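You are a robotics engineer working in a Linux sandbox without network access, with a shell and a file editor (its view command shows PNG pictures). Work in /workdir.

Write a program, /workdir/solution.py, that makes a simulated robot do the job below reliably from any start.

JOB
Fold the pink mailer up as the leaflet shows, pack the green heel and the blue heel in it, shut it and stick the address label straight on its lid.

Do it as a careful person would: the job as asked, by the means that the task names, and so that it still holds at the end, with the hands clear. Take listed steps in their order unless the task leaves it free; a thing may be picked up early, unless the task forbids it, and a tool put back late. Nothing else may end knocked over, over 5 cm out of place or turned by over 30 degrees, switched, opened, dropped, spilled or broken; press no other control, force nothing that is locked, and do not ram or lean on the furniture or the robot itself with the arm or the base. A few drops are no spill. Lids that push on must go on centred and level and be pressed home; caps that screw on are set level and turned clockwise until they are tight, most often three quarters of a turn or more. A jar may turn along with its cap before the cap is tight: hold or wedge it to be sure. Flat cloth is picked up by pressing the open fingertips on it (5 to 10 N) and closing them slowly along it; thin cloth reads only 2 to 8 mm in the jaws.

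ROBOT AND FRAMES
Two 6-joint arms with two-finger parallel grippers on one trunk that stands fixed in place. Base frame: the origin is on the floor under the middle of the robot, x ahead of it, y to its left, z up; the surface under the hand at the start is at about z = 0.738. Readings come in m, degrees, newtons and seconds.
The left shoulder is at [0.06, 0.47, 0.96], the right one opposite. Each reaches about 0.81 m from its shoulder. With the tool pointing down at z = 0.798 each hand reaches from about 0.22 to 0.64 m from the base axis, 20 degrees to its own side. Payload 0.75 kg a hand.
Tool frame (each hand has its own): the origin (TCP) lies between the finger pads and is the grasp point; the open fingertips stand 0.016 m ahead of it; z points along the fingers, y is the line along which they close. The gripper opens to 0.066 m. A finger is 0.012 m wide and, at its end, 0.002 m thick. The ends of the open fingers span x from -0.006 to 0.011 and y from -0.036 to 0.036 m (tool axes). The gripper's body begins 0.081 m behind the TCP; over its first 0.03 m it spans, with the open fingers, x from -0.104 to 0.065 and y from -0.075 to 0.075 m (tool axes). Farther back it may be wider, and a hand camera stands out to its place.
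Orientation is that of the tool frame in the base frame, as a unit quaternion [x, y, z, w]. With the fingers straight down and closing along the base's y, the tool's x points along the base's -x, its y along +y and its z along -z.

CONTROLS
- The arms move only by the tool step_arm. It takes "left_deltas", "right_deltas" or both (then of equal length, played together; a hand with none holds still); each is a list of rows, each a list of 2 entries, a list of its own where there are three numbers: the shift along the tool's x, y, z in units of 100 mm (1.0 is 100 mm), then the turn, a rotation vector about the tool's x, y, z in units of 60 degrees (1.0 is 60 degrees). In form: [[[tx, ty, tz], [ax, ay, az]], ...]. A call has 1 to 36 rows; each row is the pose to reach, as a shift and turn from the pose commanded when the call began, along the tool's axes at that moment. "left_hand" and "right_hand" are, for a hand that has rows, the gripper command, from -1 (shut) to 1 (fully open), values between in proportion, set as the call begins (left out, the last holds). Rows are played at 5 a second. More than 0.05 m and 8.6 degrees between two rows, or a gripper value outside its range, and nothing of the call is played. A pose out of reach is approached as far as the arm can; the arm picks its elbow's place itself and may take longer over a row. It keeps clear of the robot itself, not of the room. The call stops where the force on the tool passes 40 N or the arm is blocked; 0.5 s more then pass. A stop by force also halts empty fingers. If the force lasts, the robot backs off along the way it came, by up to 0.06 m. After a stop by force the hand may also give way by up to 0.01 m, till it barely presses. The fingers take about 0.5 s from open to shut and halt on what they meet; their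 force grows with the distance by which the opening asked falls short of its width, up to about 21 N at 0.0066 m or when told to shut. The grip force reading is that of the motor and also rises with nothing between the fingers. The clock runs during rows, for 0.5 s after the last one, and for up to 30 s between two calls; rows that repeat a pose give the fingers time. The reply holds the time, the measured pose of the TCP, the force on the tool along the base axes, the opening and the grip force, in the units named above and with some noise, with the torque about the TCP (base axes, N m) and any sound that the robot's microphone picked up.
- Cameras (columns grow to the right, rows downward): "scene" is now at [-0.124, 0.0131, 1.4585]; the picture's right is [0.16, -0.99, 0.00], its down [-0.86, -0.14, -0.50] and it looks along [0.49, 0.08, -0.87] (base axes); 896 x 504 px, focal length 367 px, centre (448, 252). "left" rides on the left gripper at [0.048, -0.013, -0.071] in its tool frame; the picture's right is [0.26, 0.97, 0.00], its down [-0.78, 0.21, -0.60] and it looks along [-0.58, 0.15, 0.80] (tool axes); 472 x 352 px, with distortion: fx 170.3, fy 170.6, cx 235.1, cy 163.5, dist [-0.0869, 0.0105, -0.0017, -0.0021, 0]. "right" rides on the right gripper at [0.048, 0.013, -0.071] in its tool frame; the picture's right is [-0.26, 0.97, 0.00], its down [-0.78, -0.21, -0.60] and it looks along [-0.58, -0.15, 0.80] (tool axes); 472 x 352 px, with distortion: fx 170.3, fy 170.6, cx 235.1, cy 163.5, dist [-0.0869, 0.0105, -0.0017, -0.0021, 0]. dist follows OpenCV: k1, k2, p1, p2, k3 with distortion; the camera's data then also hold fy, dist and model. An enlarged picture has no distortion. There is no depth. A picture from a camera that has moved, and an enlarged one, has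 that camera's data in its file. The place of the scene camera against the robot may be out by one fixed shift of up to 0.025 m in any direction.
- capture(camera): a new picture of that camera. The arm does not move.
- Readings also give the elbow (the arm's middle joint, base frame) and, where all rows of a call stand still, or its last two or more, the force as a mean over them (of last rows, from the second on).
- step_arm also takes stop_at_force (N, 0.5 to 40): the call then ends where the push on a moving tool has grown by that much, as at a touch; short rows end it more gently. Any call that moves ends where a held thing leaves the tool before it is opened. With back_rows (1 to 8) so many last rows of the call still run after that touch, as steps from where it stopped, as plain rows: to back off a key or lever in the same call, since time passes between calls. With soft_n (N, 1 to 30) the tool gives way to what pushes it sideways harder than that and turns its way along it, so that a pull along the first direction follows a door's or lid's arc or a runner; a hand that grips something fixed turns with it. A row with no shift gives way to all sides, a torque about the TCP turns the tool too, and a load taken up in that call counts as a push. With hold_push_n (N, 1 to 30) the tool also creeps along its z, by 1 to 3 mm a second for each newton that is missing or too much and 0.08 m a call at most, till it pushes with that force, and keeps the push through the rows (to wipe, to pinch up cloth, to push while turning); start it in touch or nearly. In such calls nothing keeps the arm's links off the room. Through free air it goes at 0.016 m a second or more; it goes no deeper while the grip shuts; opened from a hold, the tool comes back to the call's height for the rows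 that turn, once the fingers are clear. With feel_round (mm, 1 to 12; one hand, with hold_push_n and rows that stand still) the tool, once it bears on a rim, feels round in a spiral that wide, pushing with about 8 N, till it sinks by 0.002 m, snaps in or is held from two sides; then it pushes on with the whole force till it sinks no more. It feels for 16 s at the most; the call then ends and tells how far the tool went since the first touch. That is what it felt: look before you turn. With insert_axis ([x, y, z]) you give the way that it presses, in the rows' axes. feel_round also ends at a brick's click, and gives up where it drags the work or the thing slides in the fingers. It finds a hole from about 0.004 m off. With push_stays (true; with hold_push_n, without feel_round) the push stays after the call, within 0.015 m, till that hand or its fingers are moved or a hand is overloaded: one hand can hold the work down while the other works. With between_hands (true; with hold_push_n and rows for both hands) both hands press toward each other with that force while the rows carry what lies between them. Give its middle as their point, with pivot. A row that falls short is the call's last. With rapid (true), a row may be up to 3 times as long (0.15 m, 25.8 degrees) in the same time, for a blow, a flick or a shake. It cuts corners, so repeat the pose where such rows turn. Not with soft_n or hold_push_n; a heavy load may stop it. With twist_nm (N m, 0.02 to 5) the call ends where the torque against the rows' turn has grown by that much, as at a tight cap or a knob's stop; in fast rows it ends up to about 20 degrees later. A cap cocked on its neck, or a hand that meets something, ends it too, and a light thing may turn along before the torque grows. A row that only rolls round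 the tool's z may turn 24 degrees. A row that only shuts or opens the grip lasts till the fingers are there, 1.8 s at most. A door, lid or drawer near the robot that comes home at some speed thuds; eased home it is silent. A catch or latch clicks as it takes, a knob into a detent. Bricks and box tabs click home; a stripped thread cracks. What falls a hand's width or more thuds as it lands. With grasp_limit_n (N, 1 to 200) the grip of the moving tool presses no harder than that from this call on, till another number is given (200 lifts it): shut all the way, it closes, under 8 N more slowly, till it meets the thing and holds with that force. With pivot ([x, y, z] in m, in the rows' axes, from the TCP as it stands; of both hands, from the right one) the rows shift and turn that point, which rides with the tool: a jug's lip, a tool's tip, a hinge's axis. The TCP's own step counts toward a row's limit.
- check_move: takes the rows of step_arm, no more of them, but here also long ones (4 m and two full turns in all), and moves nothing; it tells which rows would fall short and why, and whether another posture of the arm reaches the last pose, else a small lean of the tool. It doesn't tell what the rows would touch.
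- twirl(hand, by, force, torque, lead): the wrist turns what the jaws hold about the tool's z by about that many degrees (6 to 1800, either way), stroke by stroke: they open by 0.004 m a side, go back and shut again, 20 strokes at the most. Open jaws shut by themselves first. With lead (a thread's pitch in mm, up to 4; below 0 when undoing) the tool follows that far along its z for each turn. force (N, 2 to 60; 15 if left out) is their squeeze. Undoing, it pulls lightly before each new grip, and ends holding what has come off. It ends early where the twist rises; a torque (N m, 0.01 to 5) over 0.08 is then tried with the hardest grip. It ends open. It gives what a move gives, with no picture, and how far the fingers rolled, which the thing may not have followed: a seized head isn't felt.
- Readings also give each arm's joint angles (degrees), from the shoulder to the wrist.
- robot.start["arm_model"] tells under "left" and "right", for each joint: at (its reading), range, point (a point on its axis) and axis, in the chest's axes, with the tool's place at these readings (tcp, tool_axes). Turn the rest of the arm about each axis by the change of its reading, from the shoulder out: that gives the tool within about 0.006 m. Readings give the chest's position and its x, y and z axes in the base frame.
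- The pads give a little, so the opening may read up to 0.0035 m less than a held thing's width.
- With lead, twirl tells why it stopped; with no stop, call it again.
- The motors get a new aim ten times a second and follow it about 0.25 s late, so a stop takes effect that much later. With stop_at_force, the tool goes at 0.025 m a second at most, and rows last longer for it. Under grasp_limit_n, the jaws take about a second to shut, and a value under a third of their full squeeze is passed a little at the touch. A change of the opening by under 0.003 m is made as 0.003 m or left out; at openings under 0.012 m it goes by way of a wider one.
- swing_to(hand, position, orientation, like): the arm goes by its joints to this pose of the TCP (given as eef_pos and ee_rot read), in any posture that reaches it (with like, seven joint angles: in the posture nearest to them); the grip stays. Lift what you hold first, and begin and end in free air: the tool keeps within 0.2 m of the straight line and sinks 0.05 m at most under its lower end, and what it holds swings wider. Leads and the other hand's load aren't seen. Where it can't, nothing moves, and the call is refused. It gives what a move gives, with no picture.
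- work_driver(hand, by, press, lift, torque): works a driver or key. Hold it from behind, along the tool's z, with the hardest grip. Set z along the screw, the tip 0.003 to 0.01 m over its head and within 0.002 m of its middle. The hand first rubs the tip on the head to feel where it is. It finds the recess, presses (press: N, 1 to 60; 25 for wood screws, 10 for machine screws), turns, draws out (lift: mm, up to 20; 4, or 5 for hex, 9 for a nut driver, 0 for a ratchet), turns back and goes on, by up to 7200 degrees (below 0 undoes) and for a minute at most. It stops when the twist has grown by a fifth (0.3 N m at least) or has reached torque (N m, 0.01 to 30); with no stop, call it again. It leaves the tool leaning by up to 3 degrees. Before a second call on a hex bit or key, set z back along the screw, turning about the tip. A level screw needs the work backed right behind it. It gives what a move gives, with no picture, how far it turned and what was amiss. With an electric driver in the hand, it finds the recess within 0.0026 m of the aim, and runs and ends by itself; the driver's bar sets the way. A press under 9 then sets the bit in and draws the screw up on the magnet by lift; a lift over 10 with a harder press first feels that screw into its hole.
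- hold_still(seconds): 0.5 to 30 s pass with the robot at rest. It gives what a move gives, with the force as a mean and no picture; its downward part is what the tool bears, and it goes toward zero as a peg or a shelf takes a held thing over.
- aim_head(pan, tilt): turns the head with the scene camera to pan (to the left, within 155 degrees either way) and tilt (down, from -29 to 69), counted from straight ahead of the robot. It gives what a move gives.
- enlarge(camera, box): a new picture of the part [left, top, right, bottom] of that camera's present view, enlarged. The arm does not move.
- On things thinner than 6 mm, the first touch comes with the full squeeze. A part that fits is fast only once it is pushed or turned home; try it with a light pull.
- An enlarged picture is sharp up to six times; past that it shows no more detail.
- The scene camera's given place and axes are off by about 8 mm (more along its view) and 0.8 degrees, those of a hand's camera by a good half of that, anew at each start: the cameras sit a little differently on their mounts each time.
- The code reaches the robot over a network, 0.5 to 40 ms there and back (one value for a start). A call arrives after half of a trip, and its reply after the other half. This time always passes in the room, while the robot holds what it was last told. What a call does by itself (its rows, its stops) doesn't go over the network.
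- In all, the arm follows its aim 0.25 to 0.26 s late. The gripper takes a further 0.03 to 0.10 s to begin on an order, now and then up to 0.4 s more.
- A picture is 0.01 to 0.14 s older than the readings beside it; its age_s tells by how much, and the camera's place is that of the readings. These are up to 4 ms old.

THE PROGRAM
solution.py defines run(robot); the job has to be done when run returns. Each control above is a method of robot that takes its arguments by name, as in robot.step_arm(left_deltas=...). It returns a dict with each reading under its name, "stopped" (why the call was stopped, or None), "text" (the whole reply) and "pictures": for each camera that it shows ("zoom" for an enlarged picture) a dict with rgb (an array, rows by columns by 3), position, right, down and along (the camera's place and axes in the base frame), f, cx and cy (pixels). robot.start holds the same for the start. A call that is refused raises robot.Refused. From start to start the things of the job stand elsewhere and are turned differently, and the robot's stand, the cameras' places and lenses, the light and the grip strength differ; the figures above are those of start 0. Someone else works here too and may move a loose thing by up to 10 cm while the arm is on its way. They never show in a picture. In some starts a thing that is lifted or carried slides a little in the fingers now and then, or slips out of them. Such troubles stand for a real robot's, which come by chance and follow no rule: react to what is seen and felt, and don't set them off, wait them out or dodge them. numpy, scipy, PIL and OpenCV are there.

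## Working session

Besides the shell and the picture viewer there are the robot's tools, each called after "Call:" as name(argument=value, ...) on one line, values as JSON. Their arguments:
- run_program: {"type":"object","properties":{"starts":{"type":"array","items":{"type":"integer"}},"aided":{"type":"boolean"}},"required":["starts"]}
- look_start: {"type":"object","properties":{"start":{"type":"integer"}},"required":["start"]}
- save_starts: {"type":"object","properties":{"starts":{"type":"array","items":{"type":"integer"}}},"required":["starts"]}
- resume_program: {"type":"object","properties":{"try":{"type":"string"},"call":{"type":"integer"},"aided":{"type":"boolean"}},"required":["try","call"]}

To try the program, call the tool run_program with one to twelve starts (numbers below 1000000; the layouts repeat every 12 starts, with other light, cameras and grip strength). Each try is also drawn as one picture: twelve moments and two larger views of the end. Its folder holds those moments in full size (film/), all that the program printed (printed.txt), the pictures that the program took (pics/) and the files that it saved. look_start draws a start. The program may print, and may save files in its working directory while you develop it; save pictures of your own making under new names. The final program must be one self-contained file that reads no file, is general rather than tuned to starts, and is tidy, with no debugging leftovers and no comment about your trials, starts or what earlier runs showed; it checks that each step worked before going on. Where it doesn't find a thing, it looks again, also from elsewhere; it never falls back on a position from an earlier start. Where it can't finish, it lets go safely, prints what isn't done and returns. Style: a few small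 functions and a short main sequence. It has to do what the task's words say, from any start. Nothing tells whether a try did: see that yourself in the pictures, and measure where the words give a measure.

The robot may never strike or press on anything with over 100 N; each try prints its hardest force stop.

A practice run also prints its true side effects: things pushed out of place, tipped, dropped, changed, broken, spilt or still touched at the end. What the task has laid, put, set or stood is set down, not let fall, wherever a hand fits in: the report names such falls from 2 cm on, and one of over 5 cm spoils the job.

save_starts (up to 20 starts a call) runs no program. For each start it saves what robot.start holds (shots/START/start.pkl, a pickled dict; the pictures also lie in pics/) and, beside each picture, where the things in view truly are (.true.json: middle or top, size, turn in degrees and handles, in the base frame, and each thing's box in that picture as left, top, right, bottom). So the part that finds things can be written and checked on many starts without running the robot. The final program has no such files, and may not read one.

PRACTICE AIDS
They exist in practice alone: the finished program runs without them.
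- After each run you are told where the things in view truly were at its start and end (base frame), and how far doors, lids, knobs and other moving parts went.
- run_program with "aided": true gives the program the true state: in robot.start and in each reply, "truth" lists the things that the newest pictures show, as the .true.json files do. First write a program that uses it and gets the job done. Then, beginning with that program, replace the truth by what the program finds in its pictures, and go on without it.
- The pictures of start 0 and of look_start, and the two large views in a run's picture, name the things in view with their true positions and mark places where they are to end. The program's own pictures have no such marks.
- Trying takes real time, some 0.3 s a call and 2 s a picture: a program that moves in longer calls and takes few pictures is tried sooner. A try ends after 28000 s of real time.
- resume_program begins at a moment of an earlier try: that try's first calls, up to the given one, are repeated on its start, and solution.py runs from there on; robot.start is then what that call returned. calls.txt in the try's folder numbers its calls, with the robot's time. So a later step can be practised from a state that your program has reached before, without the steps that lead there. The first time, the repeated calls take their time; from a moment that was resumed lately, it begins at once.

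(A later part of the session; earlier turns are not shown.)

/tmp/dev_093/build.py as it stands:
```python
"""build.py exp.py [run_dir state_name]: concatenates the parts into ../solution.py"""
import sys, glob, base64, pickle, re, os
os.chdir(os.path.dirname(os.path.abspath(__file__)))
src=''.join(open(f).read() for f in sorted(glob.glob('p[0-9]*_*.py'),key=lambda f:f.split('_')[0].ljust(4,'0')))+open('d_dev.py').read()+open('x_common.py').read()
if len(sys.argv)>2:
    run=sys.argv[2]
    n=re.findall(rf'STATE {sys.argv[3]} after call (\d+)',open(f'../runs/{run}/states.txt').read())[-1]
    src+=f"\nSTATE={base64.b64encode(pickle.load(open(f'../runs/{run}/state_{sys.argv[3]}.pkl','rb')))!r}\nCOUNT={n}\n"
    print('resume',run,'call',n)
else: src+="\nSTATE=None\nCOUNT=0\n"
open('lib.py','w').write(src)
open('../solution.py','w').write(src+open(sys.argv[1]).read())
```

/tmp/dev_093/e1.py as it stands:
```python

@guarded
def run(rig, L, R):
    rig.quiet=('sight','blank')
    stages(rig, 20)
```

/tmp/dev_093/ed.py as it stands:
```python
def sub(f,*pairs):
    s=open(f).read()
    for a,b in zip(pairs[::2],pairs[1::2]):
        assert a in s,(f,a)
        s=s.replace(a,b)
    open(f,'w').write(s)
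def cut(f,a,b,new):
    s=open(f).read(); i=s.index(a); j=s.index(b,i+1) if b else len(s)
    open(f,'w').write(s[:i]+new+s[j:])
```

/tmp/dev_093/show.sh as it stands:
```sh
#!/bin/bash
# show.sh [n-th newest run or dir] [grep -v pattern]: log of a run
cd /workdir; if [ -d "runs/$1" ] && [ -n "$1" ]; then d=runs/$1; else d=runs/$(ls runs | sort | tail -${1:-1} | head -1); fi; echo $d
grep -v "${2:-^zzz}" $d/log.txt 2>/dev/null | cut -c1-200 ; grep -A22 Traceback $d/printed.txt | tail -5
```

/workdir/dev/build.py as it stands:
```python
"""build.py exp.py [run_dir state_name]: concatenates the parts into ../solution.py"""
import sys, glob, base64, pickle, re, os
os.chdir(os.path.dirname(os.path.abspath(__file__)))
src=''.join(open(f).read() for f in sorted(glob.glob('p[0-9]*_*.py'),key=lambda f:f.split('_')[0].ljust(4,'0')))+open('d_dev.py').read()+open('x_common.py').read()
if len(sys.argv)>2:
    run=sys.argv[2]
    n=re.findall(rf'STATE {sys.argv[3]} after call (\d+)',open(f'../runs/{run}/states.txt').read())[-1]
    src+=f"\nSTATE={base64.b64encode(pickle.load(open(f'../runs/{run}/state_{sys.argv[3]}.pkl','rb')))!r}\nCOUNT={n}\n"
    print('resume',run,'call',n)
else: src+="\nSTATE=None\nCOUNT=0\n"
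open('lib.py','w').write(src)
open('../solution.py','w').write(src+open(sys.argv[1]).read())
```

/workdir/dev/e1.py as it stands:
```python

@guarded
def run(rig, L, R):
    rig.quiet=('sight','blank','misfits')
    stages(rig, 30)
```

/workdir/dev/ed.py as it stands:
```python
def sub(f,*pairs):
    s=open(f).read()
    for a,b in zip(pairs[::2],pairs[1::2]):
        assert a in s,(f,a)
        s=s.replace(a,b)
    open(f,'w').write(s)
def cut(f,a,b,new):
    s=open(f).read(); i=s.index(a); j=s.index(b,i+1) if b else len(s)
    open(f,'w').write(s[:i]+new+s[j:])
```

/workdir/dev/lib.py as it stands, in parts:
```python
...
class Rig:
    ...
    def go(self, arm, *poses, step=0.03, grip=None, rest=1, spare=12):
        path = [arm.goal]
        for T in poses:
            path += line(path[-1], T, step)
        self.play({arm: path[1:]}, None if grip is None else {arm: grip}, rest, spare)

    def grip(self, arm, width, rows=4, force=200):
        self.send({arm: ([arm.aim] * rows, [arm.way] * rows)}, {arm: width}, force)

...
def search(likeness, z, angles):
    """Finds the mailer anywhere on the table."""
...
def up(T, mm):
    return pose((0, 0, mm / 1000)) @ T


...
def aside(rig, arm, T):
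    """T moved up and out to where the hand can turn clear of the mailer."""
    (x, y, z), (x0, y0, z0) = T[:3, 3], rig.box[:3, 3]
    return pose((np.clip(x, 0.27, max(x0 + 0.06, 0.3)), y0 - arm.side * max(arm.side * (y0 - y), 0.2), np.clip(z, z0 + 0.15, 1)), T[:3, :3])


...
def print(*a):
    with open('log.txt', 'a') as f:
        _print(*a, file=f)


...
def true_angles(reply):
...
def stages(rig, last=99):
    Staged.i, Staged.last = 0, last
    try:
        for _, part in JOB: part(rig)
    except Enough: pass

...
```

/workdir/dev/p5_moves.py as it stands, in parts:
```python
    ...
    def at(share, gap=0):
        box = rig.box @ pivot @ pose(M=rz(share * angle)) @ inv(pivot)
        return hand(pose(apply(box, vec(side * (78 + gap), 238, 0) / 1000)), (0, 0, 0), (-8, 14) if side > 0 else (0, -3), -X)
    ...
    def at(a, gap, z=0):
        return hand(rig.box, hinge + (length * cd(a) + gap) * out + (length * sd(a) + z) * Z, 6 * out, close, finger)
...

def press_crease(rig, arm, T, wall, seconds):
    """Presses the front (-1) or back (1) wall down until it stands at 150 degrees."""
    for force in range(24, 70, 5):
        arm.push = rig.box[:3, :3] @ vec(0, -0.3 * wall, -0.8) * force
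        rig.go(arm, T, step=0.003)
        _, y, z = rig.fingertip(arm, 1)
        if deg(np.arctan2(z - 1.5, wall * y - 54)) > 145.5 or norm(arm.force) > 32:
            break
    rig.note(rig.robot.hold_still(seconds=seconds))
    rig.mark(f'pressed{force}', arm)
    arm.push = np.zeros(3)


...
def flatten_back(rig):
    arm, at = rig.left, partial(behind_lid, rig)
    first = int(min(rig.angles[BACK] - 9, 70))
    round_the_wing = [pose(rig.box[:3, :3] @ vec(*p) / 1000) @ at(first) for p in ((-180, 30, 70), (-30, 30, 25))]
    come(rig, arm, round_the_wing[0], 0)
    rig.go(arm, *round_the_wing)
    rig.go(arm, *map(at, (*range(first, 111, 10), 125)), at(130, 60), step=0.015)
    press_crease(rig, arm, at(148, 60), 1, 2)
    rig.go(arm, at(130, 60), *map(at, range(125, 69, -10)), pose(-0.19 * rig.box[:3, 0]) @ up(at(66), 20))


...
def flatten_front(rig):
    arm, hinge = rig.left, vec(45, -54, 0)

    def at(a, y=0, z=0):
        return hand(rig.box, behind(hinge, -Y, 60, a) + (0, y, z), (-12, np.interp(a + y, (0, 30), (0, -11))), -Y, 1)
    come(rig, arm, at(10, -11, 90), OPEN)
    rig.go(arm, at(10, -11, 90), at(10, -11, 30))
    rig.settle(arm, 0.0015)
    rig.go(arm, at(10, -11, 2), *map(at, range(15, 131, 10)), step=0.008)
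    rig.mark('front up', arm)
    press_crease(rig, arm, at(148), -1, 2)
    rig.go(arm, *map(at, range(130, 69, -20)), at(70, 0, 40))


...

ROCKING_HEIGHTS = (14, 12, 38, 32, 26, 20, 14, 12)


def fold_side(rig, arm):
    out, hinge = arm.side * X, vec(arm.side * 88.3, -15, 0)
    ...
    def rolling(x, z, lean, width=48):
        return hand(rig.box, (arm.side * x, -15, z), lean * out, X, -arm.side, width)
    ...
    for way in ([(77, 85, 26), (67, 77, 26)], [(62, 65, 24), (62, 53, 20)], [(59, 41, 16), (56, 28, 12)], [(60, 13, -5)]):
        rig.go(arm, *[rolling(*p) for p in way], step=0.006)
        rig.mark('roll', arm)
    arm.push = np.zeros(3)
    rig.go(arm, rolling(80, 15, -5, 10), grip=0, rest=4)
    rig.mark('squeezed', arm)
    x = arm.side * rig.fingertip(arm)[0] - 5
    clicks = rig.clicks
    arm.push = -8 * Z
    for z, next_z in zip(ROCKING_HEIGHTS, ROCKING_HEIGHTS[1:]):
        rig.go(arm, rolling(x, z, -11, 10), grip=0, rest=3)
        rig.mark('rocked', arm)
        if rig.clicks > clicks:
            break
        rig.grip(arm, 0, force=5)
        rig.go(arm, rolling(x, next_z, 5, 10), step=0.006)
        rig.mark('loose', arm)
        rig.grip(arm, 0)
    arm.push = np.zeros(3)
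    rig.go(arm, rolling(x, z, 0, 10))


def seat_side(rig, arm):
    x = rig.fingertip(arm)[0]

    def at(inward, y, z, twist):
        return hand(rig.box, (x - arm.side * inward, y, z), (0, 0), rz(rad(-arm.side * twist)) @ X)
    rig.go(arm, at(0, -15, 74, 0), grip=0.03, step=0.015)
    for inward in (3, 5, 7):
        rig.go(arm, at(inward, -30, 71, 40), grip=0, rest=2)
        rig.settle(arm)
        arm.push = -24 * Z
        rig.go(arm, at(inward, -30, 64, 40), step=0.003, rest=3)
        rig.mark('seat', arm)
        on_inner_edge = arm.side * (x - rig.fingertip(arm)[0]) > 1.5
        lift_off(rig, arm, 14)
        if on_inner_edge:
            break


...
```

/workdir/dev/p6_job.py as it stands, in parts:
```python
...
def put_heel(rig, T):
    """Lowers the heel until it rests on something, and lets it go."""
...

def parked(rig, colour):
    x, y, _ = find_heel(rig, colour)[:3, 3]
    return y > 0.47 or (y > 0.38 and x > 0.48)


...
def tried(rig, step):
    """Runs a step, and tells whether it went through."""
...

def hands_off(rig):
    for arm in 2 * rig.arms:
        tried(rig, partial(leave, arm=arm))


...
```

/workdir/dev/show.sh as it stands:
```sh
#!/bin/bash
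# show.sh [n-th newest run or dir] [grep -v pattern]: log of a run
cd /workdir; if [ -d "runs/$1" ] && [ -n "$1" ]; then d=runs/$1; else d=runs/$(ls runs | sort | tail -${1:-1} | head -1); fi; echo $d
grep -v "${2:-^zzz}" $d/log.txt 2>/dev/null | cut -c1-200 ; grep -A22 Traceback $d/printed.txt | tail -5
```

Call:
resume_program(try="095_start36", call=359, aided=true)

```text
start 36: the program ran to its end; ended at 868 s after 133 calls; force stops 2, the hardest at 50 N; side effects: none; picture: runs/101_start36/film.png
truly, at the start (base frame, m): pink mailer middle [0.304, 0.075, 0.739], turned -66.0 degrees; green heel middle [0.401, 0.393, 0.747], turned 170.0 degrees; pink mailer inside top [0.308, 0.076, 0.741], turned -66.0 degrees; blue heel middle [0.52, 0.429, 0.747], turned -83.0 degrees; address label middle [0.539, -0.195, 0.813], turned -77.0 degrees; pink mailer right front ear middle [0.272, -0.058, 0.739], turned to -0.0 degrees (shut 90.0, open 0.0); pink mailer right outer wall middle [0.352, -0.034, 0.739], turned to -0.0 degrees (shut 90.0, open 0.0); pink mailer front wall middle [0.227, 0.041, 0.739], turned to 0.0 degrees (shut 90.0, open 0.0); pink mailer right wall top middle [0.366, -0.065, 0.739], turned to 0.0 degrees (shut 90.0, open 0.0); pink mailer left lid wing middle [0.418, 0.233, 0.739], turned to 0.0 degrees (shut 90.0, open 0.0); pink mailer left back ear middle [0.336, 0.208, 0.739], turned to 0.0 degrees (shut 90.0, open 0.0); pink mailer right inner wall middle [0.38, -0.096, 0.739], turned to 0.0 degrees (shut 90.0, open 0.0); pink mailer right back ear middle [0.424, 0.009, 0.739], turned to 0.0 degrees (shut 90.0, open 0.0); pink mailer left inner wall middle [0.229, 0.245, 0.739], turned to 0.0 degrees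 (shut 90.0, open 0.0); pink mailer back wall middle [0.382, 0.109, 0.739], turned to -0.0 degrees (shut 90.0, open 0.0); pink mailer left wall top middle [0.243, 0.214, 0.739], turned to 0.0 degrees (shut 90.0, open 0.0)
truly, at the end (base frame, m): pink mailer middle [0.34, 0.124, 0.739], turned -89.0 degrees; green heel middle [0.363, 0.501, 0.747], turned -178.0 degrees; pink mailer inside top [0.344, 0.124, 0.741], turned -89.0 degrees; blue heel middle [0.52, 0.429, 0.747], turned -83.0 degrees; address label middle [0.539, -0.195, 0.813], turned -77.0 degrees; pink mailer right inner wall middle [0.342, 0.02, 0.816], turned to 9.1 degrees (shut 90.0, open 0.0); pink mailer right lid wing middle [0.408, 0.025, 0.852], turned to 1.4 degrees (shut 90.0, open 0.0); pink mailer right wall top middle [0.342, -0.001, 0.79], turned to 68.4 degrees (shut 90.0, open 0.0); pink mailer left lid wing middle [0.405, 0.224, 0.852], turned to 0.1 degrees (shut 90.0, open 0.0); pink mailer left inner wall middle [0.336, 0.31, 0.741], turned to 0.7 degrees (shut 90.0, open 0.0); pink mailer right outer wall middle [0.342, 0.016, 0.763], turned to 51.8 degrees (shut 90.0, open 0.0); pink mailer left front ear middle [0.305, 0.207, 0.771], turned to 90.8 degrees (shut 90.0, open 0.0); pink mailer left wall top middle [0.337, 0.276, 0.74], turned to 0.9 degrees (shut 90.0, open 0.0); pink mailer right front ear middle [0.308, 0.038, 0.771], turned to 91.0 degrees (shut 90.0, open 0.0); pink mailer right back ear middle [0.375, 0.037, 0.771], turned to 85.5 degrees (shut 90.0, open 0.0); pink mailer left outer wall middle [0.337, 0.243, 0.739], turned to 0.2 degrees (shut 90.0, open 0.0)
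truly, parts that move: pink mailer right front ear turns from 90 (shut) to 0 (open) degrees: -0 at the start, -27.8 to 172 on the way, 91 at the end; pink mailer right outer wall turns from 90 (shut) to 0 (open) degrees: -0 at the start, -1.2 to 90.5 on the way, 51.8 at the end; pink mailer front wall turns from 90 (shut) to 0 (open) degrees: 0 at the start, 0 to 148.7 on the way, 85.4 at the end; pink mailer right wall top turns from 90 (shut) to 0 (open) degrees: 0 at the start, -0.4 to 131.7 on the way, 68.4 at the end; pink mailer left lid wing turns from 90 (shut) to 0 (open) degrees: 0 at the start, 0 to 0.1 on the way, 0.1 at the end; pink mailer left back ear turns from 90 (shut) to 0 (open) degrees: 0 at the start, -20.2 to 160 on the way, 81.5 at the end; pink mailer right inner wall turns from 90 (shut) to 0 (open) degrees: 0 at the start, -35.4 to 112.3 on the way, 9.1 at the end; pink mailer right back ear turns from 90 (shut) to 0 (open) degrees: 0 at the start, -20.2 to 156 on the way, 85.5 at the end
```

```bash
cd /workdir/dev; ./show.sh | sed -n '/squeezed/,$p' | cut -c1-150 | head -24
```

```text
  squeezed | r (84,-14,14) m(-1,1,-1) F(8,-3,3) w8.6 g32.9 | F87 B82 lbe82 rt69 ri111 | off -0.5 -0.3 1.0
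  rocked | r (84,-13,15) m(0,2,0) F(14,-3,5) w9.9 g32.5 | F87 B82 lbe82 rt70 ri110 | off -0.8 0.5 1.3
   ! stopped in row 4 (right hand): the held thing left the tool; the commanded pose is now the measured one
  loose | r (84,-18,6) m(0,-3,-6) F(-11,4,-7) w9.5 g3.9 | F87 B82 lbe82 rt69 ri111 | off 0.4 0.6 1.1
  rocked | r (85,-13,14) m(1,2,1) F(14,-6,0) w8.8 g32.4 | F87 B82 lbe82 lo3 rt70 ri110 | off 0.8 2.7 2.2 t3
   ~ box moved 3.3 -3.5 -2.2 call 398 r(87,-22,18)
  loose | r (87,-22,18) m(3,-7,-19) F(-18,8,-10) w9.7 g6.4 | B82 lbe82 lo4 rt69 ri111 | off 4.3 -0.7 0.0 t6
   ~ box moved 0.4 5.0 2.7 call 400 r(88,-13,36)
  rocked | r (88,-13,36) m(4,2,-3) F(11,-3,-4) w8.4 g33.4 | B82 lbe82 lo9 rt69 ri111 | off 4.6 3.9 2.5 t10
  loose | r (85,-18,26) m(1,-3,-6) F(-9,4,-6) w11.5 g8.4 | B82 lbe82 lo5 rt67 ri111 | off 3.4 1.7 0.9 t7
   ~ box moved -2.2 4.2 2.0 call 404 r(86,-11,31)
  rocked | r (86,-11,31) m(2,4,-2) F(20,-8,-3) w8.6 g29.1 | B82 lbe82 lo7 rt68 ri112 | off 1.8 5.1 2.7 t8
   ~ box moved 0.4 -3.8 -2.0 call 406 r(85,-18,22)
  loose | r (85,-18,22) m(1,-3,-3) F(-10,3,-5) w10.5 g7.3 | B82 lbe82 lo3 rt67 ri112 | off 2.4 1.3 0.7 t4
  rocked | r (85,-14,27) m(1,1,0) F(19,-7,-3) w8.6 g32.7 | B82 lbe82 lo5 rt68 ri112 | off 1.6 2.7 2.5 t5
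  loose | r (84,-17,21) m(0,-2,1) F(-10,5,-4) w10.1 g7.0 | F87 B82 lbe82 lo3 rt68 ri112 | off 1.0 0.7 1.0 t3
  rocked | r (84,-13,23) m(0,2,2) F(18,-7,-1) w8.6 g33.0 | F87 B82 lbe82 lo4 rt69 ri111 | off 0.2 2.7 2.4 t4
  loose | r (82,-16,16) m(-2,-1,3) F(-10,4,-1) w9.9 g6.3 | F87 B82 lbe82 rt69 ri111 | off -1.6 0.9 1.4 t1
  rocked | r (83,-14,18) m(-1,1,3) F(18,-8,0) w9.0 g32.4 | F86 B82 lbe82 lo2 rt70 ri110 | off -1.8 1.7 2.4 t2
  loose | r (82,-17,14) m(-2,-2,2) F(-10,5,-3) w9.7 g4.8 | F86 B82 lbe82 rt69 ri111 | off -1.8 -0.2 1.4
  seat | r (79,-32,66) m(-1,-2,2) F(-2,1,19) w0.0 g26.1 | F87 B82 lbe82 rbe86 ro54 rt40 ri78 | off 0.2 -3.3 -0.5
 look s2 1s cover 0.98 moved 0.0 -0.5 0.0 err 0.0 2.2 -0.1 rbe91/80 ro54 rt29/39 ri84/67
   ~ box moved -0.0 5.1 -0.5 call 438 l(-40,-54,33)
  pinch | l (-40,-54,33) m(0,-2,0) F(0,0,4) w1.9 g32.8 | F87 B80 lbe82 rt39 ri67 | off -0.2 3.1 -0.2
```

```bash
cd /workdir/dev; python3 - <<'E'
from ed import *
cut('p5_moves.py', "    for z, next_z in zip(ROCKING", "def seat_side", """    for squeeze in (16, 11, 20, 14, 200):
        rig.go(arm, rolling(x, 14, -11, 10), rest=3)
        rig.mark('rocked', arm)
        if rig.clicks > clicks:
            break
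        rig.grip(arm, 0, force=5)
        rig.go(arm, rolling(x, 14, 5, 10))
        rig.mark('loose', arm)
        rig.grip(arm, 0, force=squeeze)
    arm.push = np.zeros(3)
    rig.go(arm, rolling(x, 14, 0, 10))


""")
sub('p5_moves.py', "ROCKING_HEIGHTS = (14, 12, 38, 32, 26, 20, 14, 12)\n\n\n", "")
E
cat > e5.py <<'E'

@guarded
def run(rig, L, R):
    mark = rig.mark
    def m(tag, *a):
        t = true_angles(rig.reply)
        if tag in ('squeezed', 'rocked', 'loose', 'seat'): mark(tag + str([t.get((k, 1)) for k in ('outer', 'top', 'inner', 'front ear', 'back ear')]), *a)
        if tag == 'seat': raise Enough
    rig.mark = m
    stages(rig, rig.stage)
E
python3 build.py e5.py 095_start36 13
```

```text
resume 095_start36 call 359
```

Call:
resume_program(try="095_start36", call=359, aided=true)

```text
start 36: the program ran to its end; ended at 746 s after 60 calls; force stops 0; side effects: sp box front is still touched; sp box right inner is still touched; picture: runs/102_start36/film.png
truly, at the start (base frame, m): pink mailer middle [0.304, 0.075, 0.739], turned -66.0 degrees; green heel middle [0.401, 0.393, 0.747], turned 170.0 degrees; pink mailer inside top [0.308, 0.076, 0.741], turned -66.0 degrees; blue heel middle [0.52, 0.429, 0.747], turned -83.0 degrees; address label middle [0.539, -0.195, 0.813], turned -77.0 degrees; pink mailer right front ear middle [0.272, -0.058, 0.739], turned to -0.0 degrees (shut 90.0, open 0.0); pink mailer right outer wall middle [0.352, -0.034, 0.739], turned to -0.0 degrees (shut 90.0, open 0.0); pink mailer front wall middle [0.227, 0.041, 0.739], turned to 0.0 degrees (shut 90.0, open 0.0); pink mailer right wall top middle [0.366, -0.065, 0.739], turned to 0.0 degrees (shut 90.0, open 0.0); pink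 mailer left lid wing middle [0.418, 0.233, 0.739], turned to 0.0 degrees (shut 90.0, open 0.0); pink mailer left back ear middle [0.336, 0.208, 0.739], turned to 0.0 degrees (shut 90.0, open 0.0); pink mailer right inner wall middle [0.38, -0.096, 0.739], turned to 0.0 degrees (shut 90.0, open 0.0); pink mailer right back ear middle [0.424, 0.009, 0.739], turned to 0.0 degrees (shut 90.0, open 0.0); pink mailer left inner wall middle [0.229, 0.245, 0.739], turned to 0.0 degrees (shut 90.0, open 0.0); pink mailer back wall middle [0.382, 0.109, 0.739], turned to -0.0 degrees (shut 90.0, open 0.0); pink mailer left wall top middle [0.243, 0.214, 0.739], turned to 0.0 degrees (shut 90.0, open 0.0)
truly, at the end (base frame, m): pink mailer middle [0.339, 0.117, 0.739], turned -90.0 degrees; green heel middle [0.363, 0.501, 0.747], turned -178.0 degrees; pink mailer inside top [0.343, 0.117, 0.741], turned -90.0 degrees; blue heel middle [0.52, 0.429, 0.747], turned -83.0 degrees; address label middle [0.539, -0.195, 0.813], turned -77.0 degrees; pink mailer right inner wall middle [0.338, 0.021, 0.8], turned to 79.7 degrees (shut 90.0, open 0.0); pink mailer left front ear middle [0.308, 0.202, 0.77], turned to 90.9 degrees (shut 90.0, open 0.0); pink mailer front wall middle [0.283, 0.117, 0.769], turned to 86.9 degrees (shut 90.0, open 0.0); pink mailer right front ear middle [0.307, 0.032, 0.77], turned to 89.4 degrees (shut 90.0, open 0.0); pink mailer right wall top middle [0.338, -0.008, 0.791], turned to 37.7 degrees (shut 90.0, open 0.0); pink mailer right outer wall middle [0.338, 0.01, 0.764], turned to 52.8 degrees (shut 90.0, open 0.0); pink mailer right back ear middle [0.373, 0.029, 0.771], turned to 83.8 degrees (shut 90.0, open 0.0); pink mailer left back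 ear middle [0.375, 0.205, 0.771], turned to 81.5 degrees (shut 90.0, open 0.0); pink mailer left outer wall middle [0.34, 0.236, 0.74], turned to 0.8 degrees (shut 90.0, open 0.0); pink mailer right lid wing middle [0.408, 0.017, 0.852], turned to 1.4 degrees (shut 90.0, open 0.0); pink mailer back wall middle [0.398, 0.116, 0.77], turned to 81.6 degrees (shut 90.0, open 0.0)
truly, parts that move: pink mailer right front ear turns from 90 (shut) to 0 (open) degrees: -0 at the start, -0 to 93 on the way, 89.4 at the end; pink mailer right outer wall turns from 90 (shut) to 0 (open) degrees: -0 at the start, -0 to 90.5 on the way, 52.8 at the end; pink mailer front wall turns from 90 (shut) to 0 (open) degrees: 0 at the start, 0 to 90.1 on the way, 86.9 at the end; pink mailer right wall top turns from 90 (shut) to 0 (open) degrees: 0 at the start, -0.2 to 76.1 on the way, 37.7 at the end; pink mailer left lid wing turns from 90 (shut) to 0 (open) degrees: 0 at the start, 0 to 0.1 on the way, 0.1 at the end; pink mailer left back ear turns from 90 (shut) to 0 (open) degrees: 0 at the start, 0 to 81.6 on the way, 81.5 at the end; pink mailer right inner wall turns from 90 (shut) to 0 (open) degrees: 0 at the start, 0 to 112.8 on the way, 79.7 at the end; pink mailer right back ear turns from 90 (shut) to 0 (open) degrees: 0 at the start, 0 to 92.6 on the way, 83.8 at the end
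```

```bash
cd /workdir/dev; ./show.sh | sed -n '/squeezed/,$p' | cut -c1-170 | head -24
```

```text
  squeezed[90.3, 68.1, 111.9, 89.8, 89.9] | r (84,-15,14) m(-1,0,-1) F(5,-2,4) w8.6 g33.1 | F87 B82 lbe82 rt68 ri112 | off -0.5 -2.6 0.4
  rocked[90.4, 68.6, 111.4, 90.0, 90.1] | r (83,-13,15) m(0,2,0) F(17,-7,4) w9.7 g33.1 | F87 B82 lbe82 rt69 ri111 | off -1.1 -1.7 0.8 t1
  loose[90.0, 68.3, 111.7, 89.5, 89.5] | r (83,-18,8) m(0,-3,-6) F(-11,4,1) w9.5 g5.6 | F87 B82 lbe82 rt68 ri112 | off -0.1 -2.8 0.1
  rocked[90.4, 68.7, 111.3, 90.0, 90.1] | r (84,-15,10) m(1,0,-5) F(17,-7,1) w10.5 g17.5 | F87 B82 lbe82 rt69 ri111 | off -0.6 -1.1 0.7 t1
   ! stopped in row 4 (right hand): the held thing left the tool; the commanded pose is now the measured one
  loose[90.0, 68.6, 111.4, 89.5, 89.5] | r (85,-19,7) m(1,-4,-7) F(0,-2,-7) w9.5 g4.7 | F87 B82 lbe82 rt69 ri111 | off 1.8 -3.6 -0.7
   ~ box moved -2.1 4.2 2.7 call 400 r(84,-13,17)
  rocked[90.4, 68.0, 111.9, 90.0, 90.0] | r (84,-13,17) m(1,2,2) F(17,-6,-2) w9.7 g10.4 | B82 lbe82 lo3 rt68 ri112 | off -0.1 0.6 1.9 t5
  loose[90.1, 67.5, 112.5, 89.6, 89.6] | r (83,-16,12) m(-1,-1,-1) F(-10,5,-4) w9.7 g5.3 | B82 lbe82 rt68 ri112 | off 0.0 -1.4 0.6 t2
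  rocked[90.4, 68.0, 112.0, 89.9, 90.0] | r (83,-11,17) m(0,4,2) F(18,-7,0) w9.2 g21.1 | B82 lbe82 lo3 rt68 ri112 | off -1.1 1.2 2.3 t4
   ~ box moved 1.2 -3.4 -2.1 call 406 r(84,-17,12)
  loose[90.1, 67.5, 112.4, 89.6, 89.6] | r (84,-17,12) m(0,-2,-2) F(-11,5,-5) w9.7 g5.2 | B82 lbe82 rt68 ri112 | off 0.0 -2.1 0.2 t2
  rocked[90.4, 67.7, 112.3, 89.9, 90.0] | r (84,-13,18) m(0,2,3) F(17,-8,-1) w9.2 g14.9 | B82 lbe82 lo3 rt68 ri112 | off -0.5 0.2 1.6 t3
  loose[90.1, 67.1, 112.8, 89.6, 89.6] | r (83,-17,13) m(0,-2,0) F(-10,6,-4) w9.5 g6.5 | B82 lbe82 rt67 ri113 | off 0.2 -1.8 0.3 t1
  seat[52.8, 37.7, 79.7, 89.4, 83.8] | r (81,-31,66) m(0,-1,2) F(-5,2,18) w0.0 g26.3 | F87 B82 lbe82 rbe84 ro53 rt38 ri80 | off 0.3 -3.8 -0.9
```

```bash
cd /workdir; for d in runs/093_start* runs/095_start*; do echo -n "${d##*start}: "; python3 - $d <<'E'
import re,sys
L=open(sys.argv[1]+'/log.txt').read().split('\n')
def g(l,k): 
    m=re.search(rf' {k}(\d+)(/\d+)?',l.split('| off')[0].split('g')[-1] if ' | ' in l else l); return m.group(0) if m else f' {k}~90'
o=[]
P=[i for i,l in enumerate(L) if re.match(r'  pressed\d',l)]
for i,k in zip(P,'BF'):
    o.append(L[i].split()[0]+re.search(r' F\([^)]*\)',L[i]).group(0)+g(L[i],k)+' ->'+g(next(l for l in L[i:] if l.startswith(' look')),k))
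S=[l for l in L if l.startswith('  side up | r')]
if S: o.append('side up'+g(S[0],'B'))
print(' | '.join(o))
E
done
```

```text
10: pressed49 F(1,9,9) B148 -> B88 | pressed29 F(-3,-10,13) F149 -> F80 | side up B84
23: pressed34 F(5,13,6) B146 -> B87 | pressed29 F(-3,-10,15) F149 -> F82 | side up B82
28: pressed44 F(4,10,6) B147 -> B87 | pressed29 F(-2,-10,15) F149 -> F80 | side up B84
3: pressed44 F(2,11,7) B146 -> B87 | pressed29 F(-3,-11,15) F149 -> F81 | side up B81
5: pressed44 F(2,9,9) B147 -> B87 | pressed29 F(-4,-9,16) F149 -> F81 | side up B81
6: pressed44 F(3,10,8) B146 -> B87 | pressed29 F(-4,-10,15) F149 -> F80 | side up B82
7: 
8: pressed44 F(3,12,8) B146 -> B87 | pressed34 F(1,-9,14) F149 -> F82 | side up B83
36: pressed34 F(5,11,6) B145 -> B86 | pressed29 F(-3,-10,14) F149 -> F80 | side up B80
37: pressed44 F(4,9,7) B147 -> B87 | pressed29 F(-4,-11,16) F149 -> F80 | side up B82
38: pressed49 F(-1,9,11) B150 -> B88 | pressed29 F(-3,-10,17) F150 -> F82 | side up B84
39: pressed49 F(1,10,10) B149 -> B87 | pressed29 F(-3,-11,16) F149 -> F82 | side up B83
40: pressed44 F(2,10,9) B147 -> B87 | pressed34 F(-2,-10,18) F151 -> F82 | side up B83
41: pressed44 F(-3,7,10) B148 -> B87 | pressed29 F(-4,-11,16) F149 -> F82 | side up B83
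42: pressed44 F(1,9,7) B146 -> B87 | pressed29 F(-3,-12,12) F147 -> F80 | side up B84
43: pressed44 F(0,9,8) B146 -> B87 | pressed29 F(-2,-10,14) F148 -> F80 | side up B81
44: pressed44 F(-1,8,8) B147 -> B87 | pressed29 F(-3,-10,14) F149 -> F80 | side up B82
45: pressed44 F(0,9,8) B147 -> B87 | pressed29 F(-3,-12,16) F149 -> F80 | side up B84
46: pressed44 F(4,12,8) B147 -> B87 | pressed29 F(-4,-12,16) F149 -> F81 | side up B84
47: pressed39 F(0,10,6) B146 -> B87 | pressed29 F(-2,-11,15) F149 -> F81 | side up B81
```

```bash
cd /workdir/dev
python3 - <<'E'
from ed import *
cut('p5_moves.py', "    arm.push = -8 * Z\n    for squeeze in", "def seat_side", """    arm.push = -8 * Z
    for _ in range(5):
        rig.go(arm, rolling(x, 14, -11, 10), grip=0, rest=3)
        rig.mark('rocked', arm)
        if rig.clicks > clicks:
            break
        rig.grip(arm, 0, force=5)
        rig.go(arm, rolling(x, 14, 5, 10))
        rig.grip(arm, 0)
    arm.push = np.zeros(3)
    rig.go(arm, rolling(x, 14, 0, 10))


""")
sub('p5_moves.py', 'def press_crease(rig, arm, T, wall, seconds):\n    """Presses the front (-1) or back (1) wall down until it stands at 150 degrees."""',
 'def press_crease(rig, arm, T, wall, angle):\n    """Presses the front (-1) or back (1) wall down to this angle, from which it springs back to upright."""',
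 "> 145.5 or", "> angle or", "hold_still(seconds=seconds)", "hold_still(seconds=2)",
 "press_crease(rig, arm, at(148, 60), 1, 2)", "press_crease(rig, arm, at(155, 60), 1, 150.5)", "press_crease(rig, arm, at(148), -1, 2)", "press_crease(rig, arm, at(148), -1, 145.5)")
E
python3 build.py e1.py 095_start36 7; python3 dry.py 2>&1 | tail -15
```

```text
resume 095_start36 call 209
s 537.4
9 fold_back_ear<turn_back_ear<tried r feeder -6(129,49,18)
13 start_side<shut_side<tried r feeder -3(197,-6,-20)
13 fold_side<shut_side<tried r hand -7(84,-15,15)
13 seat_side<shut_side<tried r hand 1(85,-15,26)
14 start_side<shut_side<tried l hand 2(-40,-6,127)
14 fold_side<shut_side<tried l hand -13(-85,-15,15)
14 seat_side<shut_side<tried l hand 6(-85,-15,26)
```

Call:
resume_program(try="095_start36", call=209, aided=true)

```text
start 36: the program ran to its end; ended at 1118 s after 410 calls; force stops 0; side effects: none; picture: runs/103_start36/film.png
truly, at the start (base frame, m): pink mailer middle [0.304, 0.075, 0.739], turned -66.0 degrees; green heel middle [0.401, 0.393, 0.747], turned 170.0 degrees; pink mailer inside top [0.308, 0.076, 0.741], turned -66.0 degrees; blue heel middle [0.52, 0.429, 0.747], turned -83.0 degrees; address label middle [0.539, -0.195, 0.813], turned -77.0 degrees; pink mailer right front ear middle [0.272, -0.058, 0.739], turned to -0.0 degrees (shut 90.0, open 0.0); pink mailer right outer wall middle [0.352, -0.034, 0.739], turned to -0.0 degrees (shut 90.0, open 0.0); pink mailer front wall middle [0.227, 0.041, 0.739], turned to 0.0 degrees (shut 90.0, open 0.0); pink mailer right wall top middle [0.366, -0.065, 0.739], turned to 0.0 degrees (shut 90.0, open 0.0); pink mailer left lid wing middle [0.418, 0.233, 0.739], turned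 to 0.0 degrees (shut 90.0, open 0.0); pink mailer left back ear middle [0.336, 0.208, 0.739], turned to 0.0 degrees (shut 90.0, open 0.0); pink mailer right inner wall middle [0.38, -0.096, 0.739], turned to 0.0 degrees (shut 90.0, open 0.0); pink mailer right back ear middle [0.424, 0.009, 0.739], turned to 0.0 degrees (shut 90.0, open 0.0); pink mailer left inner wall middle [0.229, 0.245, 0.739], turned to 0.0 degrees (shut 90.0, open 0.0); pink mailer back wall middle [0.382, 0.109, 0.739], turned to -0.0 degrees (shut 90.0, open 0.0); pink mailer left wall top middle [0.243, 0.214, 0.739], turned to 0.0 degrees (shut 90.0, open 0.0)
truly, at the end (base frame, m): pink mailer middle [0.396, 0.088, 0.739], turned -93.0 degrees; green heel middle [0.388, 0.062, 0.75], turned -2.0 degrees; pink mailer inside top [0.4, 0.088, 0.741], turned -93.0 degrees; blue heel middle [0.392, 0.119, 0.75], turned 175.0 degrees; address label middle [0.4, 0.073, 0.8], turned -92.0 degrees; pink mailer left wall top middle [0.4, 0.173, 0.8], turned to 87.8 degrees (shut 90.0, open 0.0); pink mailer right wall top middle [0.392, 0.003, 0.8], turned to 85.7 degrees (shut 90.0, open 0.0); pink mailer left outer wall middle [0.4, 0.176, 0.77], turned to 89.5 degrees (shut 90.0, open 0.0); pink mailer right front ear middle [0.362, 0.004, 0.769], turned to 89.5 degrees (shut 90.0, open 0.0); pink mailer left lid wing middle [0.401, 0.165, 0.776], turned to 89.0 degrees (shut 90.0, open 0.0); pink mailer left inner wall middle [0.4, 0.169, 0.77], turned to 91.5 degrees (shut 90.0, open 0.0); pink mailer left front ear middle [0.369, 0.174, 0.769], turned to 89.5 degrees (shut 90.0, open 0.0); pink mailer left back ear middle [0.43, 0.172, 0.768], turned to 89.5 degrees (shut 90.0, open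 0.0); pink mailer right outer wall middle [0.392, 0.0, 0.77], turned to 89.6 degrees (shut 90.0, open 0.0); pink mailer right inner wall middle [0.392, 0.007, 0.771], turned to 93.6 degrees (shut 90.0, open 0.0); pink mailer right lid wing middle [0.393, 0.011, 0.775], turned to 89.0 degrees (shut 90.0, open 0.0)
truly, parts that move: pink mailer right front ear turns from 90 (shut) to 0 (open) degrees: -0 at the start, -29.8 to 172 on the way, 89.5 at the end; pink mailer right outer wall turns from 90 (shut) to 0 (open) degrees: -0 at the start, -1.2 to 90.5 on the way, 89.6 at the end; pink mailer front wall turns from 90 (shut) to 0 (open) degrees: 0 at the start, 0 to 149.4 on the way, 89.4 at the end; pink mailer right wall top turns from 90 (shut) to 0 (open) degrees: 0 at the start, -0.4 to 95 on the way, 85.7 at the end; pink mailer left lid wing turns from 90 (shut) to 0 (open) degrees: 0 at the start, -0.1 to 94.4 on the way, 89 at the end; pink mailer left back ear turns from 90 (shut) to 0 (open) degrees: 0 at the start, -39.6 to 161.8 on the way, 89.5 at the end; pink mailer right inner wall turns from 90 (shut) to 0 (open) degrees: 0 at the start, 0 to 110.9 on the way, 93.6 at the end; pink mailer right back ear turns from 90 (shut) to 0 (open) degrees: 0 at the start, -39.6 to 157.9 on the way, 89.5 at the end
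```

```bash
cd /workdir/dev; ./show.sh | grep -E "pressed|look|side up|squeezed|rocked|seat|Trouble|FAIL|lid seen|tuck \||free|shut|peel|laid|!" | sed -e 's/ w[0-9.]* g[0-9.]*//g; s/| l ([^|]*| r/| r/; s/cover [0-9.]* moved//' | cut -c1-130; cat sum.py
```

```text
  pressed34 | l (1,10,23) m(1,1,-1) F(5,13,14) | F22 B152 lbe-40 rbe-40 | off 0.1 -2.5 0.4
 look s1 1s  -1.0 -4.0 1.2 err -0.3 1.0 0.1 B88 lbe-15 rbe-12/-16
 look s2 0s  0.0 0.0 -0.2 err -0.6 1.0 -0.2 B72 lbe85
 look s3 0s  1.0 -0.0 0.0 err 0.1 0.9 -0.1 B72 rbe92/81
  pressed29 | l (40,18,31) m(-4,-2,-5) F(-4,-10,15) | F149 B68 lfe-30 lbe83 rfe-30 rbe81 | off -0.1 2.3 -0.5
 look s4 0s  -0.5 3.0 -0.5 err 0.4 1.0 -0.1 F80 lfe-8 rfe-10 rbe92/81
 look s5 0s  0.0 2.0 0.0 err -0.1 1.6 -0.3 rfe90
 look s6 0s  -2.0 5.0 -1.2 err -0.4 1.6 -0.2 lfe92 rbe92/81
  side up | r (40,-5,131) m(0,2,4) F(12,-6,0) | F87 lbe82 rt12 ri10 | off -1.7 4.7 0.6
 look s7 0s  -2.5 2.5 -0.2 err -0.8 -1.2 -0.4 B88 ro43
  side up | r (88,-16,114) m(-2,-1,1) F(6,-5,1) | F87 B84 lbe82 rt4 ri3 | off 0.5 1.2 0.4
  squeezed | r (84,-15,16) m(-1,0,1) F(1,0,4) | F87 B85 lbe82 rt69 ri111 | off -0.1 2.1 1.1
  rocked | r (84,-13,16) m(0,2,1) F(18,-5,7) | F87 B85 lbe82 rt73 ri107 | off -0.5 2.9 1.5 t1
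   ! stopped in row 4 (right hand): the held thing left the tool; the commanded pose is now the measured one
   ! heard: click, click
  rocked | r (85,-13,16) m(0,2,1) F(15,-5,0) | F87 B85 lbe82 lo3 rt80 ri100 | off -0.3 5.4 2.6 t3
  seat | r (82,-32,63) m(1,-2,-1) F(8,-4,18) | F87 lbe82 | off 0.7 0.4 0.1
 look s8 1s  -1.0 0.5 -0.5 err -1.7 -0.7 -0.9 ro88 rt84 ri90
  side up | r (88,-15,12) m(3,0,-2) F(0,0,16) | T4 lt9 li8 ri93 | off 5.0 1.7 0.1
 look s9 0s  1.5 0.0 -0.5 err -2.6 -1.7 -0.6 B88 lo44
  side up | l (-91,-14,113) m(-1,1,1) F(-5,-4,0) | lo86 lt4 li3 ri93 | off 2.6 1.8 0.6
  squeezed | l (-86,-14,15) m(-1,1,0) F(5,6,1) | lt72 li108 ri93 | off 0.7 2.5 0.4
   ! heard: click, click
  rocked | l (-86,-13,17) m(-1,2,2) F(-11,-6,10) | lt80 li101 | off 0.8 2.7 -0.0 t1
  seat | l (-85,-34,62) m(-3,-4,-2) F(-1,0,19) |  | off 0.7 2.5 0.4
  seat | l (-82,-34,62) m(-2,-4,-2) F(1,0,24) |  | off 0.7 2.5 0.4
 look s10 1s  -0.5 1.5 0.3 err -1.1 -1.2 0.2 lo90 lt89 li90
 look s14 0s  0.0 0.0 0.0 err -1.0 -1.1 -0.1 
 look s19 0s  -3.0 -1.5 -0.8 err -1.0 -1.7 0.0 
  pressed | r (12,-22,83) m(2,-2,-3) F(-2,1,5) | L76 T4 rt86 ri94 | off 1.1 0.7 -2.1
 look s22 1s  0.5 0.5 -2.5 err -0.8 2.7 -0.4 L46/53 lw90 rw90
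  lid seen 54.0 6 | L53 T4 rt86 ri94 | off 0.8 -2.7 0.4
  tuck | r (1,-35,70) m(1,3,1) F(10,-8,3) | L44 T120 rt86 | off -1.1 6.2 2.9 t1
  free | r (6,-31,136) m(0,0,1) F(8,-6,0) | L80 T98 rt86 | off -2.2 -0.9 1.6
  shut | r (11,-30,62) m(5,0,-3) F(2,0,14) | L91 T88 rt86 ri94 | off -0.3 -1.8 1.6
 look s24 0s  -2.5 3.0 1.5 err -0.4 3.9 -0.2 L86/91 T90
== 18 shut the lid ok, call 548, t 1007
  peel | r (311,137,86) m(0,1,-2) F(-1,3,-5) | L91 | off 0.5 -4.0 -0.0
  peel | r (306,135,101) m(0,1,0) F(1,0,-4) | L91 | off 0.5 -4.0 -0.0
  peel | r (306,135,112) m(0,0,0) F(1,-1,-3) | L91 | off 0.5 -4.0 -0.0
  peel | r (310,135,149) m(1,0,-1) F(0,-2,2) | L91 | off 0.5 -4.0 -0.0
  laid 2.0 -1.5 0.8 | r (44,-19,72) m(0,1,-1) F(-5,2,-4) | L91 T88 rt86 ri94 | off 0.5 -3.8 -0.1
 look s30 0s  1.5 -0.5 -0.5 err -0.6 3.4 0.1 
"""sum.py N: one line per run + troubles"""
import sys,os,re
runs=sorted(os.listdir('/workdir/runs'))[-int(sys.argv[1]):]
for r in runs:
    try: L=open(f'/workdir/runs/{r}/log.txt').read().split('\n')
    except FileNotFoundError: print(r,'no log'); continue
    st=0; out=[]
    for i,l in enumerate(L):
        if l.startswith('=='): st=int(l.split()[1])+1; last=l
        elif l.startswith(('gauge','   ~')) or 'click' in l or not l: pass
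        elif l.startswith(' look'):
            m=re.search(r'err (\S+) (\S+) (\S+)',l)
            if m and (max(abs(float(m[1])),abs(float(m[2])))>5 or abs(float(m[3]))>2): out.append(f'{i}:[{st}]{l[:110]}')
        elif not l.startswith('  ') or l.startswith('   !'): out.append(f'{i}:[{st}] {l.strip()[:130]}')
    print('#',r,last if st else '')
    for o in out[:int(os.environ.get('N',7))]: print('  ',o)
    os.system(f'grep -A30 Traceback /workdir/runs/{r}/printed.txt | tail -4')
```

```bash
cd /workdir; sed -i 's/at(155, 60), 1, 150.5)/at(156, 60), 1, 152)/' dev/p5_moves.py; sed -n 90,108p runs/095_start42/log.txt | cut -c1-170; for d in runs/095_start*; do echo -n "${d##*start}:"; grep -E "^  (ear a|opened|ear b|ear c)" $d/log.txt | python3 -c "
import sys,re
o=[]
for l in sys.stdin:
    a=l.split('|')[1].split()[0]; m=re.search(a+r'fe(-?\d+)',l); o.append((a+':' if 'ear a' in l else '')+(m[1] if m else '90'))
print(' '.join(o))"; done
```

```text
 look s28 0s cover 0.99 moved 1.5 -1.5 -0.3 err -0.0 0.4 0.0 B70 rbe83
== 9 turn the right back ear in ok, call 313, t 533
   ~ box moved -0.5 6.0 -1.3 call 328 l(45,1,47)
  front up | l (45,1,47) m(1,-5,-3) F(-4,-9,2) w66.0 g0.2 | F120 B67 lbe83 rbe84 ro-7 rt5 | off -0.3 5.6 -1.3 t1
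  pressed29 | l (41,18,30) m(-3,-2,-5) F(-3,-12,12) w66.0 g0.2 | F147 B67 lfe-23 lbe83 rfe-23 rbe84 | off -0.3 8.9 -2.3
 look s29 1s cover 0.98 moved -1.5 9.0 -2.5 err -1.3 0.7 -0.1 F80 lfe-6 rfe-6
== 10 raise the front wall ok, call 335, t 578
  ear a | r (95,-9,16) m(0,2,-1) F(9,-3,2) w44.0 g0.2 | F83 lfe-7 lbe83 rbe84 ro-5 rt6 | off 1.3 -0.8 0.1 t1
  opened | r (95,-33,17) m(2,-1,-7) F(-4,2,-3) w45.8 g0.2 | F73 lfe-7 lbe83 lo2 rbe84 ro-8 rt6 | off 1.0 -0.8 0.1 t3
   ! stopped in row 8 (right hand): the force on the tool passed its limit at 40 N (the readings are from after the stop); the commanded pose is now the me
   ~ box moved -8.7 1.0 -0.3 call 353 r(85,-42,12)
Trouble: stopped in row 8 (right hand): the force on the tool passed its limit at 40 N (the readings are from after the stop); the commanded pose is now the measured one
   ~ box moved -17.1 3.5 -1.0 call 354 l(-201,-1,157)
   ~ box moved -6.1 0.6 -0.9 call 355 r(203,-29,173)
 look s30 0s cover 0.98 moved -32.0 5.0 -2.0 err -1.2 0.5 -0.0 rfe60
  ear a | r (94,-9,18) m(0,1,2) F(11,-3,2) w45.8 g0.1 | F69 lfe-5 lbe83 rbe84 ro-6 rt6 | off 0.8 0.2 -0.2 t1
  opened | r (88,-30,37) m(-5,2,13) F(-5,2,-1) w46.4 g0.0 | F65 lfe-5 lbe83 rfe82 rbe84 ro-4 rt6 | off 0.4 -4.1 -1.7 t1
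  ear b | r (54,-41,35) m(-1,4,3) F(7,-1,2) w46.2 g0.0 | F60 B67 lfe-5 lbe83 rfe165 rbe84 ro-5 rt6 | off -2.3 -4.0 -1.8 t1
  ear c | r (51,-49,31) m(-1,3,-2) F(-5,3,1) w0.0 g24.2 | F63 B67 lfe-5 lbe83 rfe150 rbe84 ro-4 rt6 | off -2.3 -4.0 -1.8 t1
36:r:90 90 129 172 l:90 93 126 172
37:r:90 93 126 172 l:86 90 132 172
38:r:90 90 128 172 l:90 90 130 172
39:r:84 90 127 172 l:90 90 134 172
40:r:90 90 128 172 l:90 94 134 172
41:r:90 90 126 172 l:90 90 126 172
42:r:90 90 r:90 82 165 150 l:83 90 125 172
43:r:90 90 130 172 l:94 95 131 172
44:r:83 90 128 172 l:86 90 132 172
45:r:90 90 125 172 l:90 94 129 172
46:r:93 94 128 172 l:90 93 132 172
47:r:90 90 129 172 l:90 94 131 172
```

```bash
cd /workdir/dev; python3 - <<'E'
from ed import *
sub('p6_job.py', """def hands_off(rig):
    for arm""", """def hands_off(rig):
    if rig.left.squeeze > 3 and rig.left.width > 0.035:
        tried(rig, put_heel_aside)
    for arm""",
"def parked(rig, colour):", """def put_heel_aside(rig):
    T = aside(rig, rig.left, rig.left.goal)
    rig.go(rig.left, up(rig.left.goal, 70), T)
    put_heel(rig, up(T, 7 - 1000 * (T - rig.box)[2, 3]))


def parked(rig, colour):""")
E
python3 build.py e1.py
```

```text
(no output)
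```

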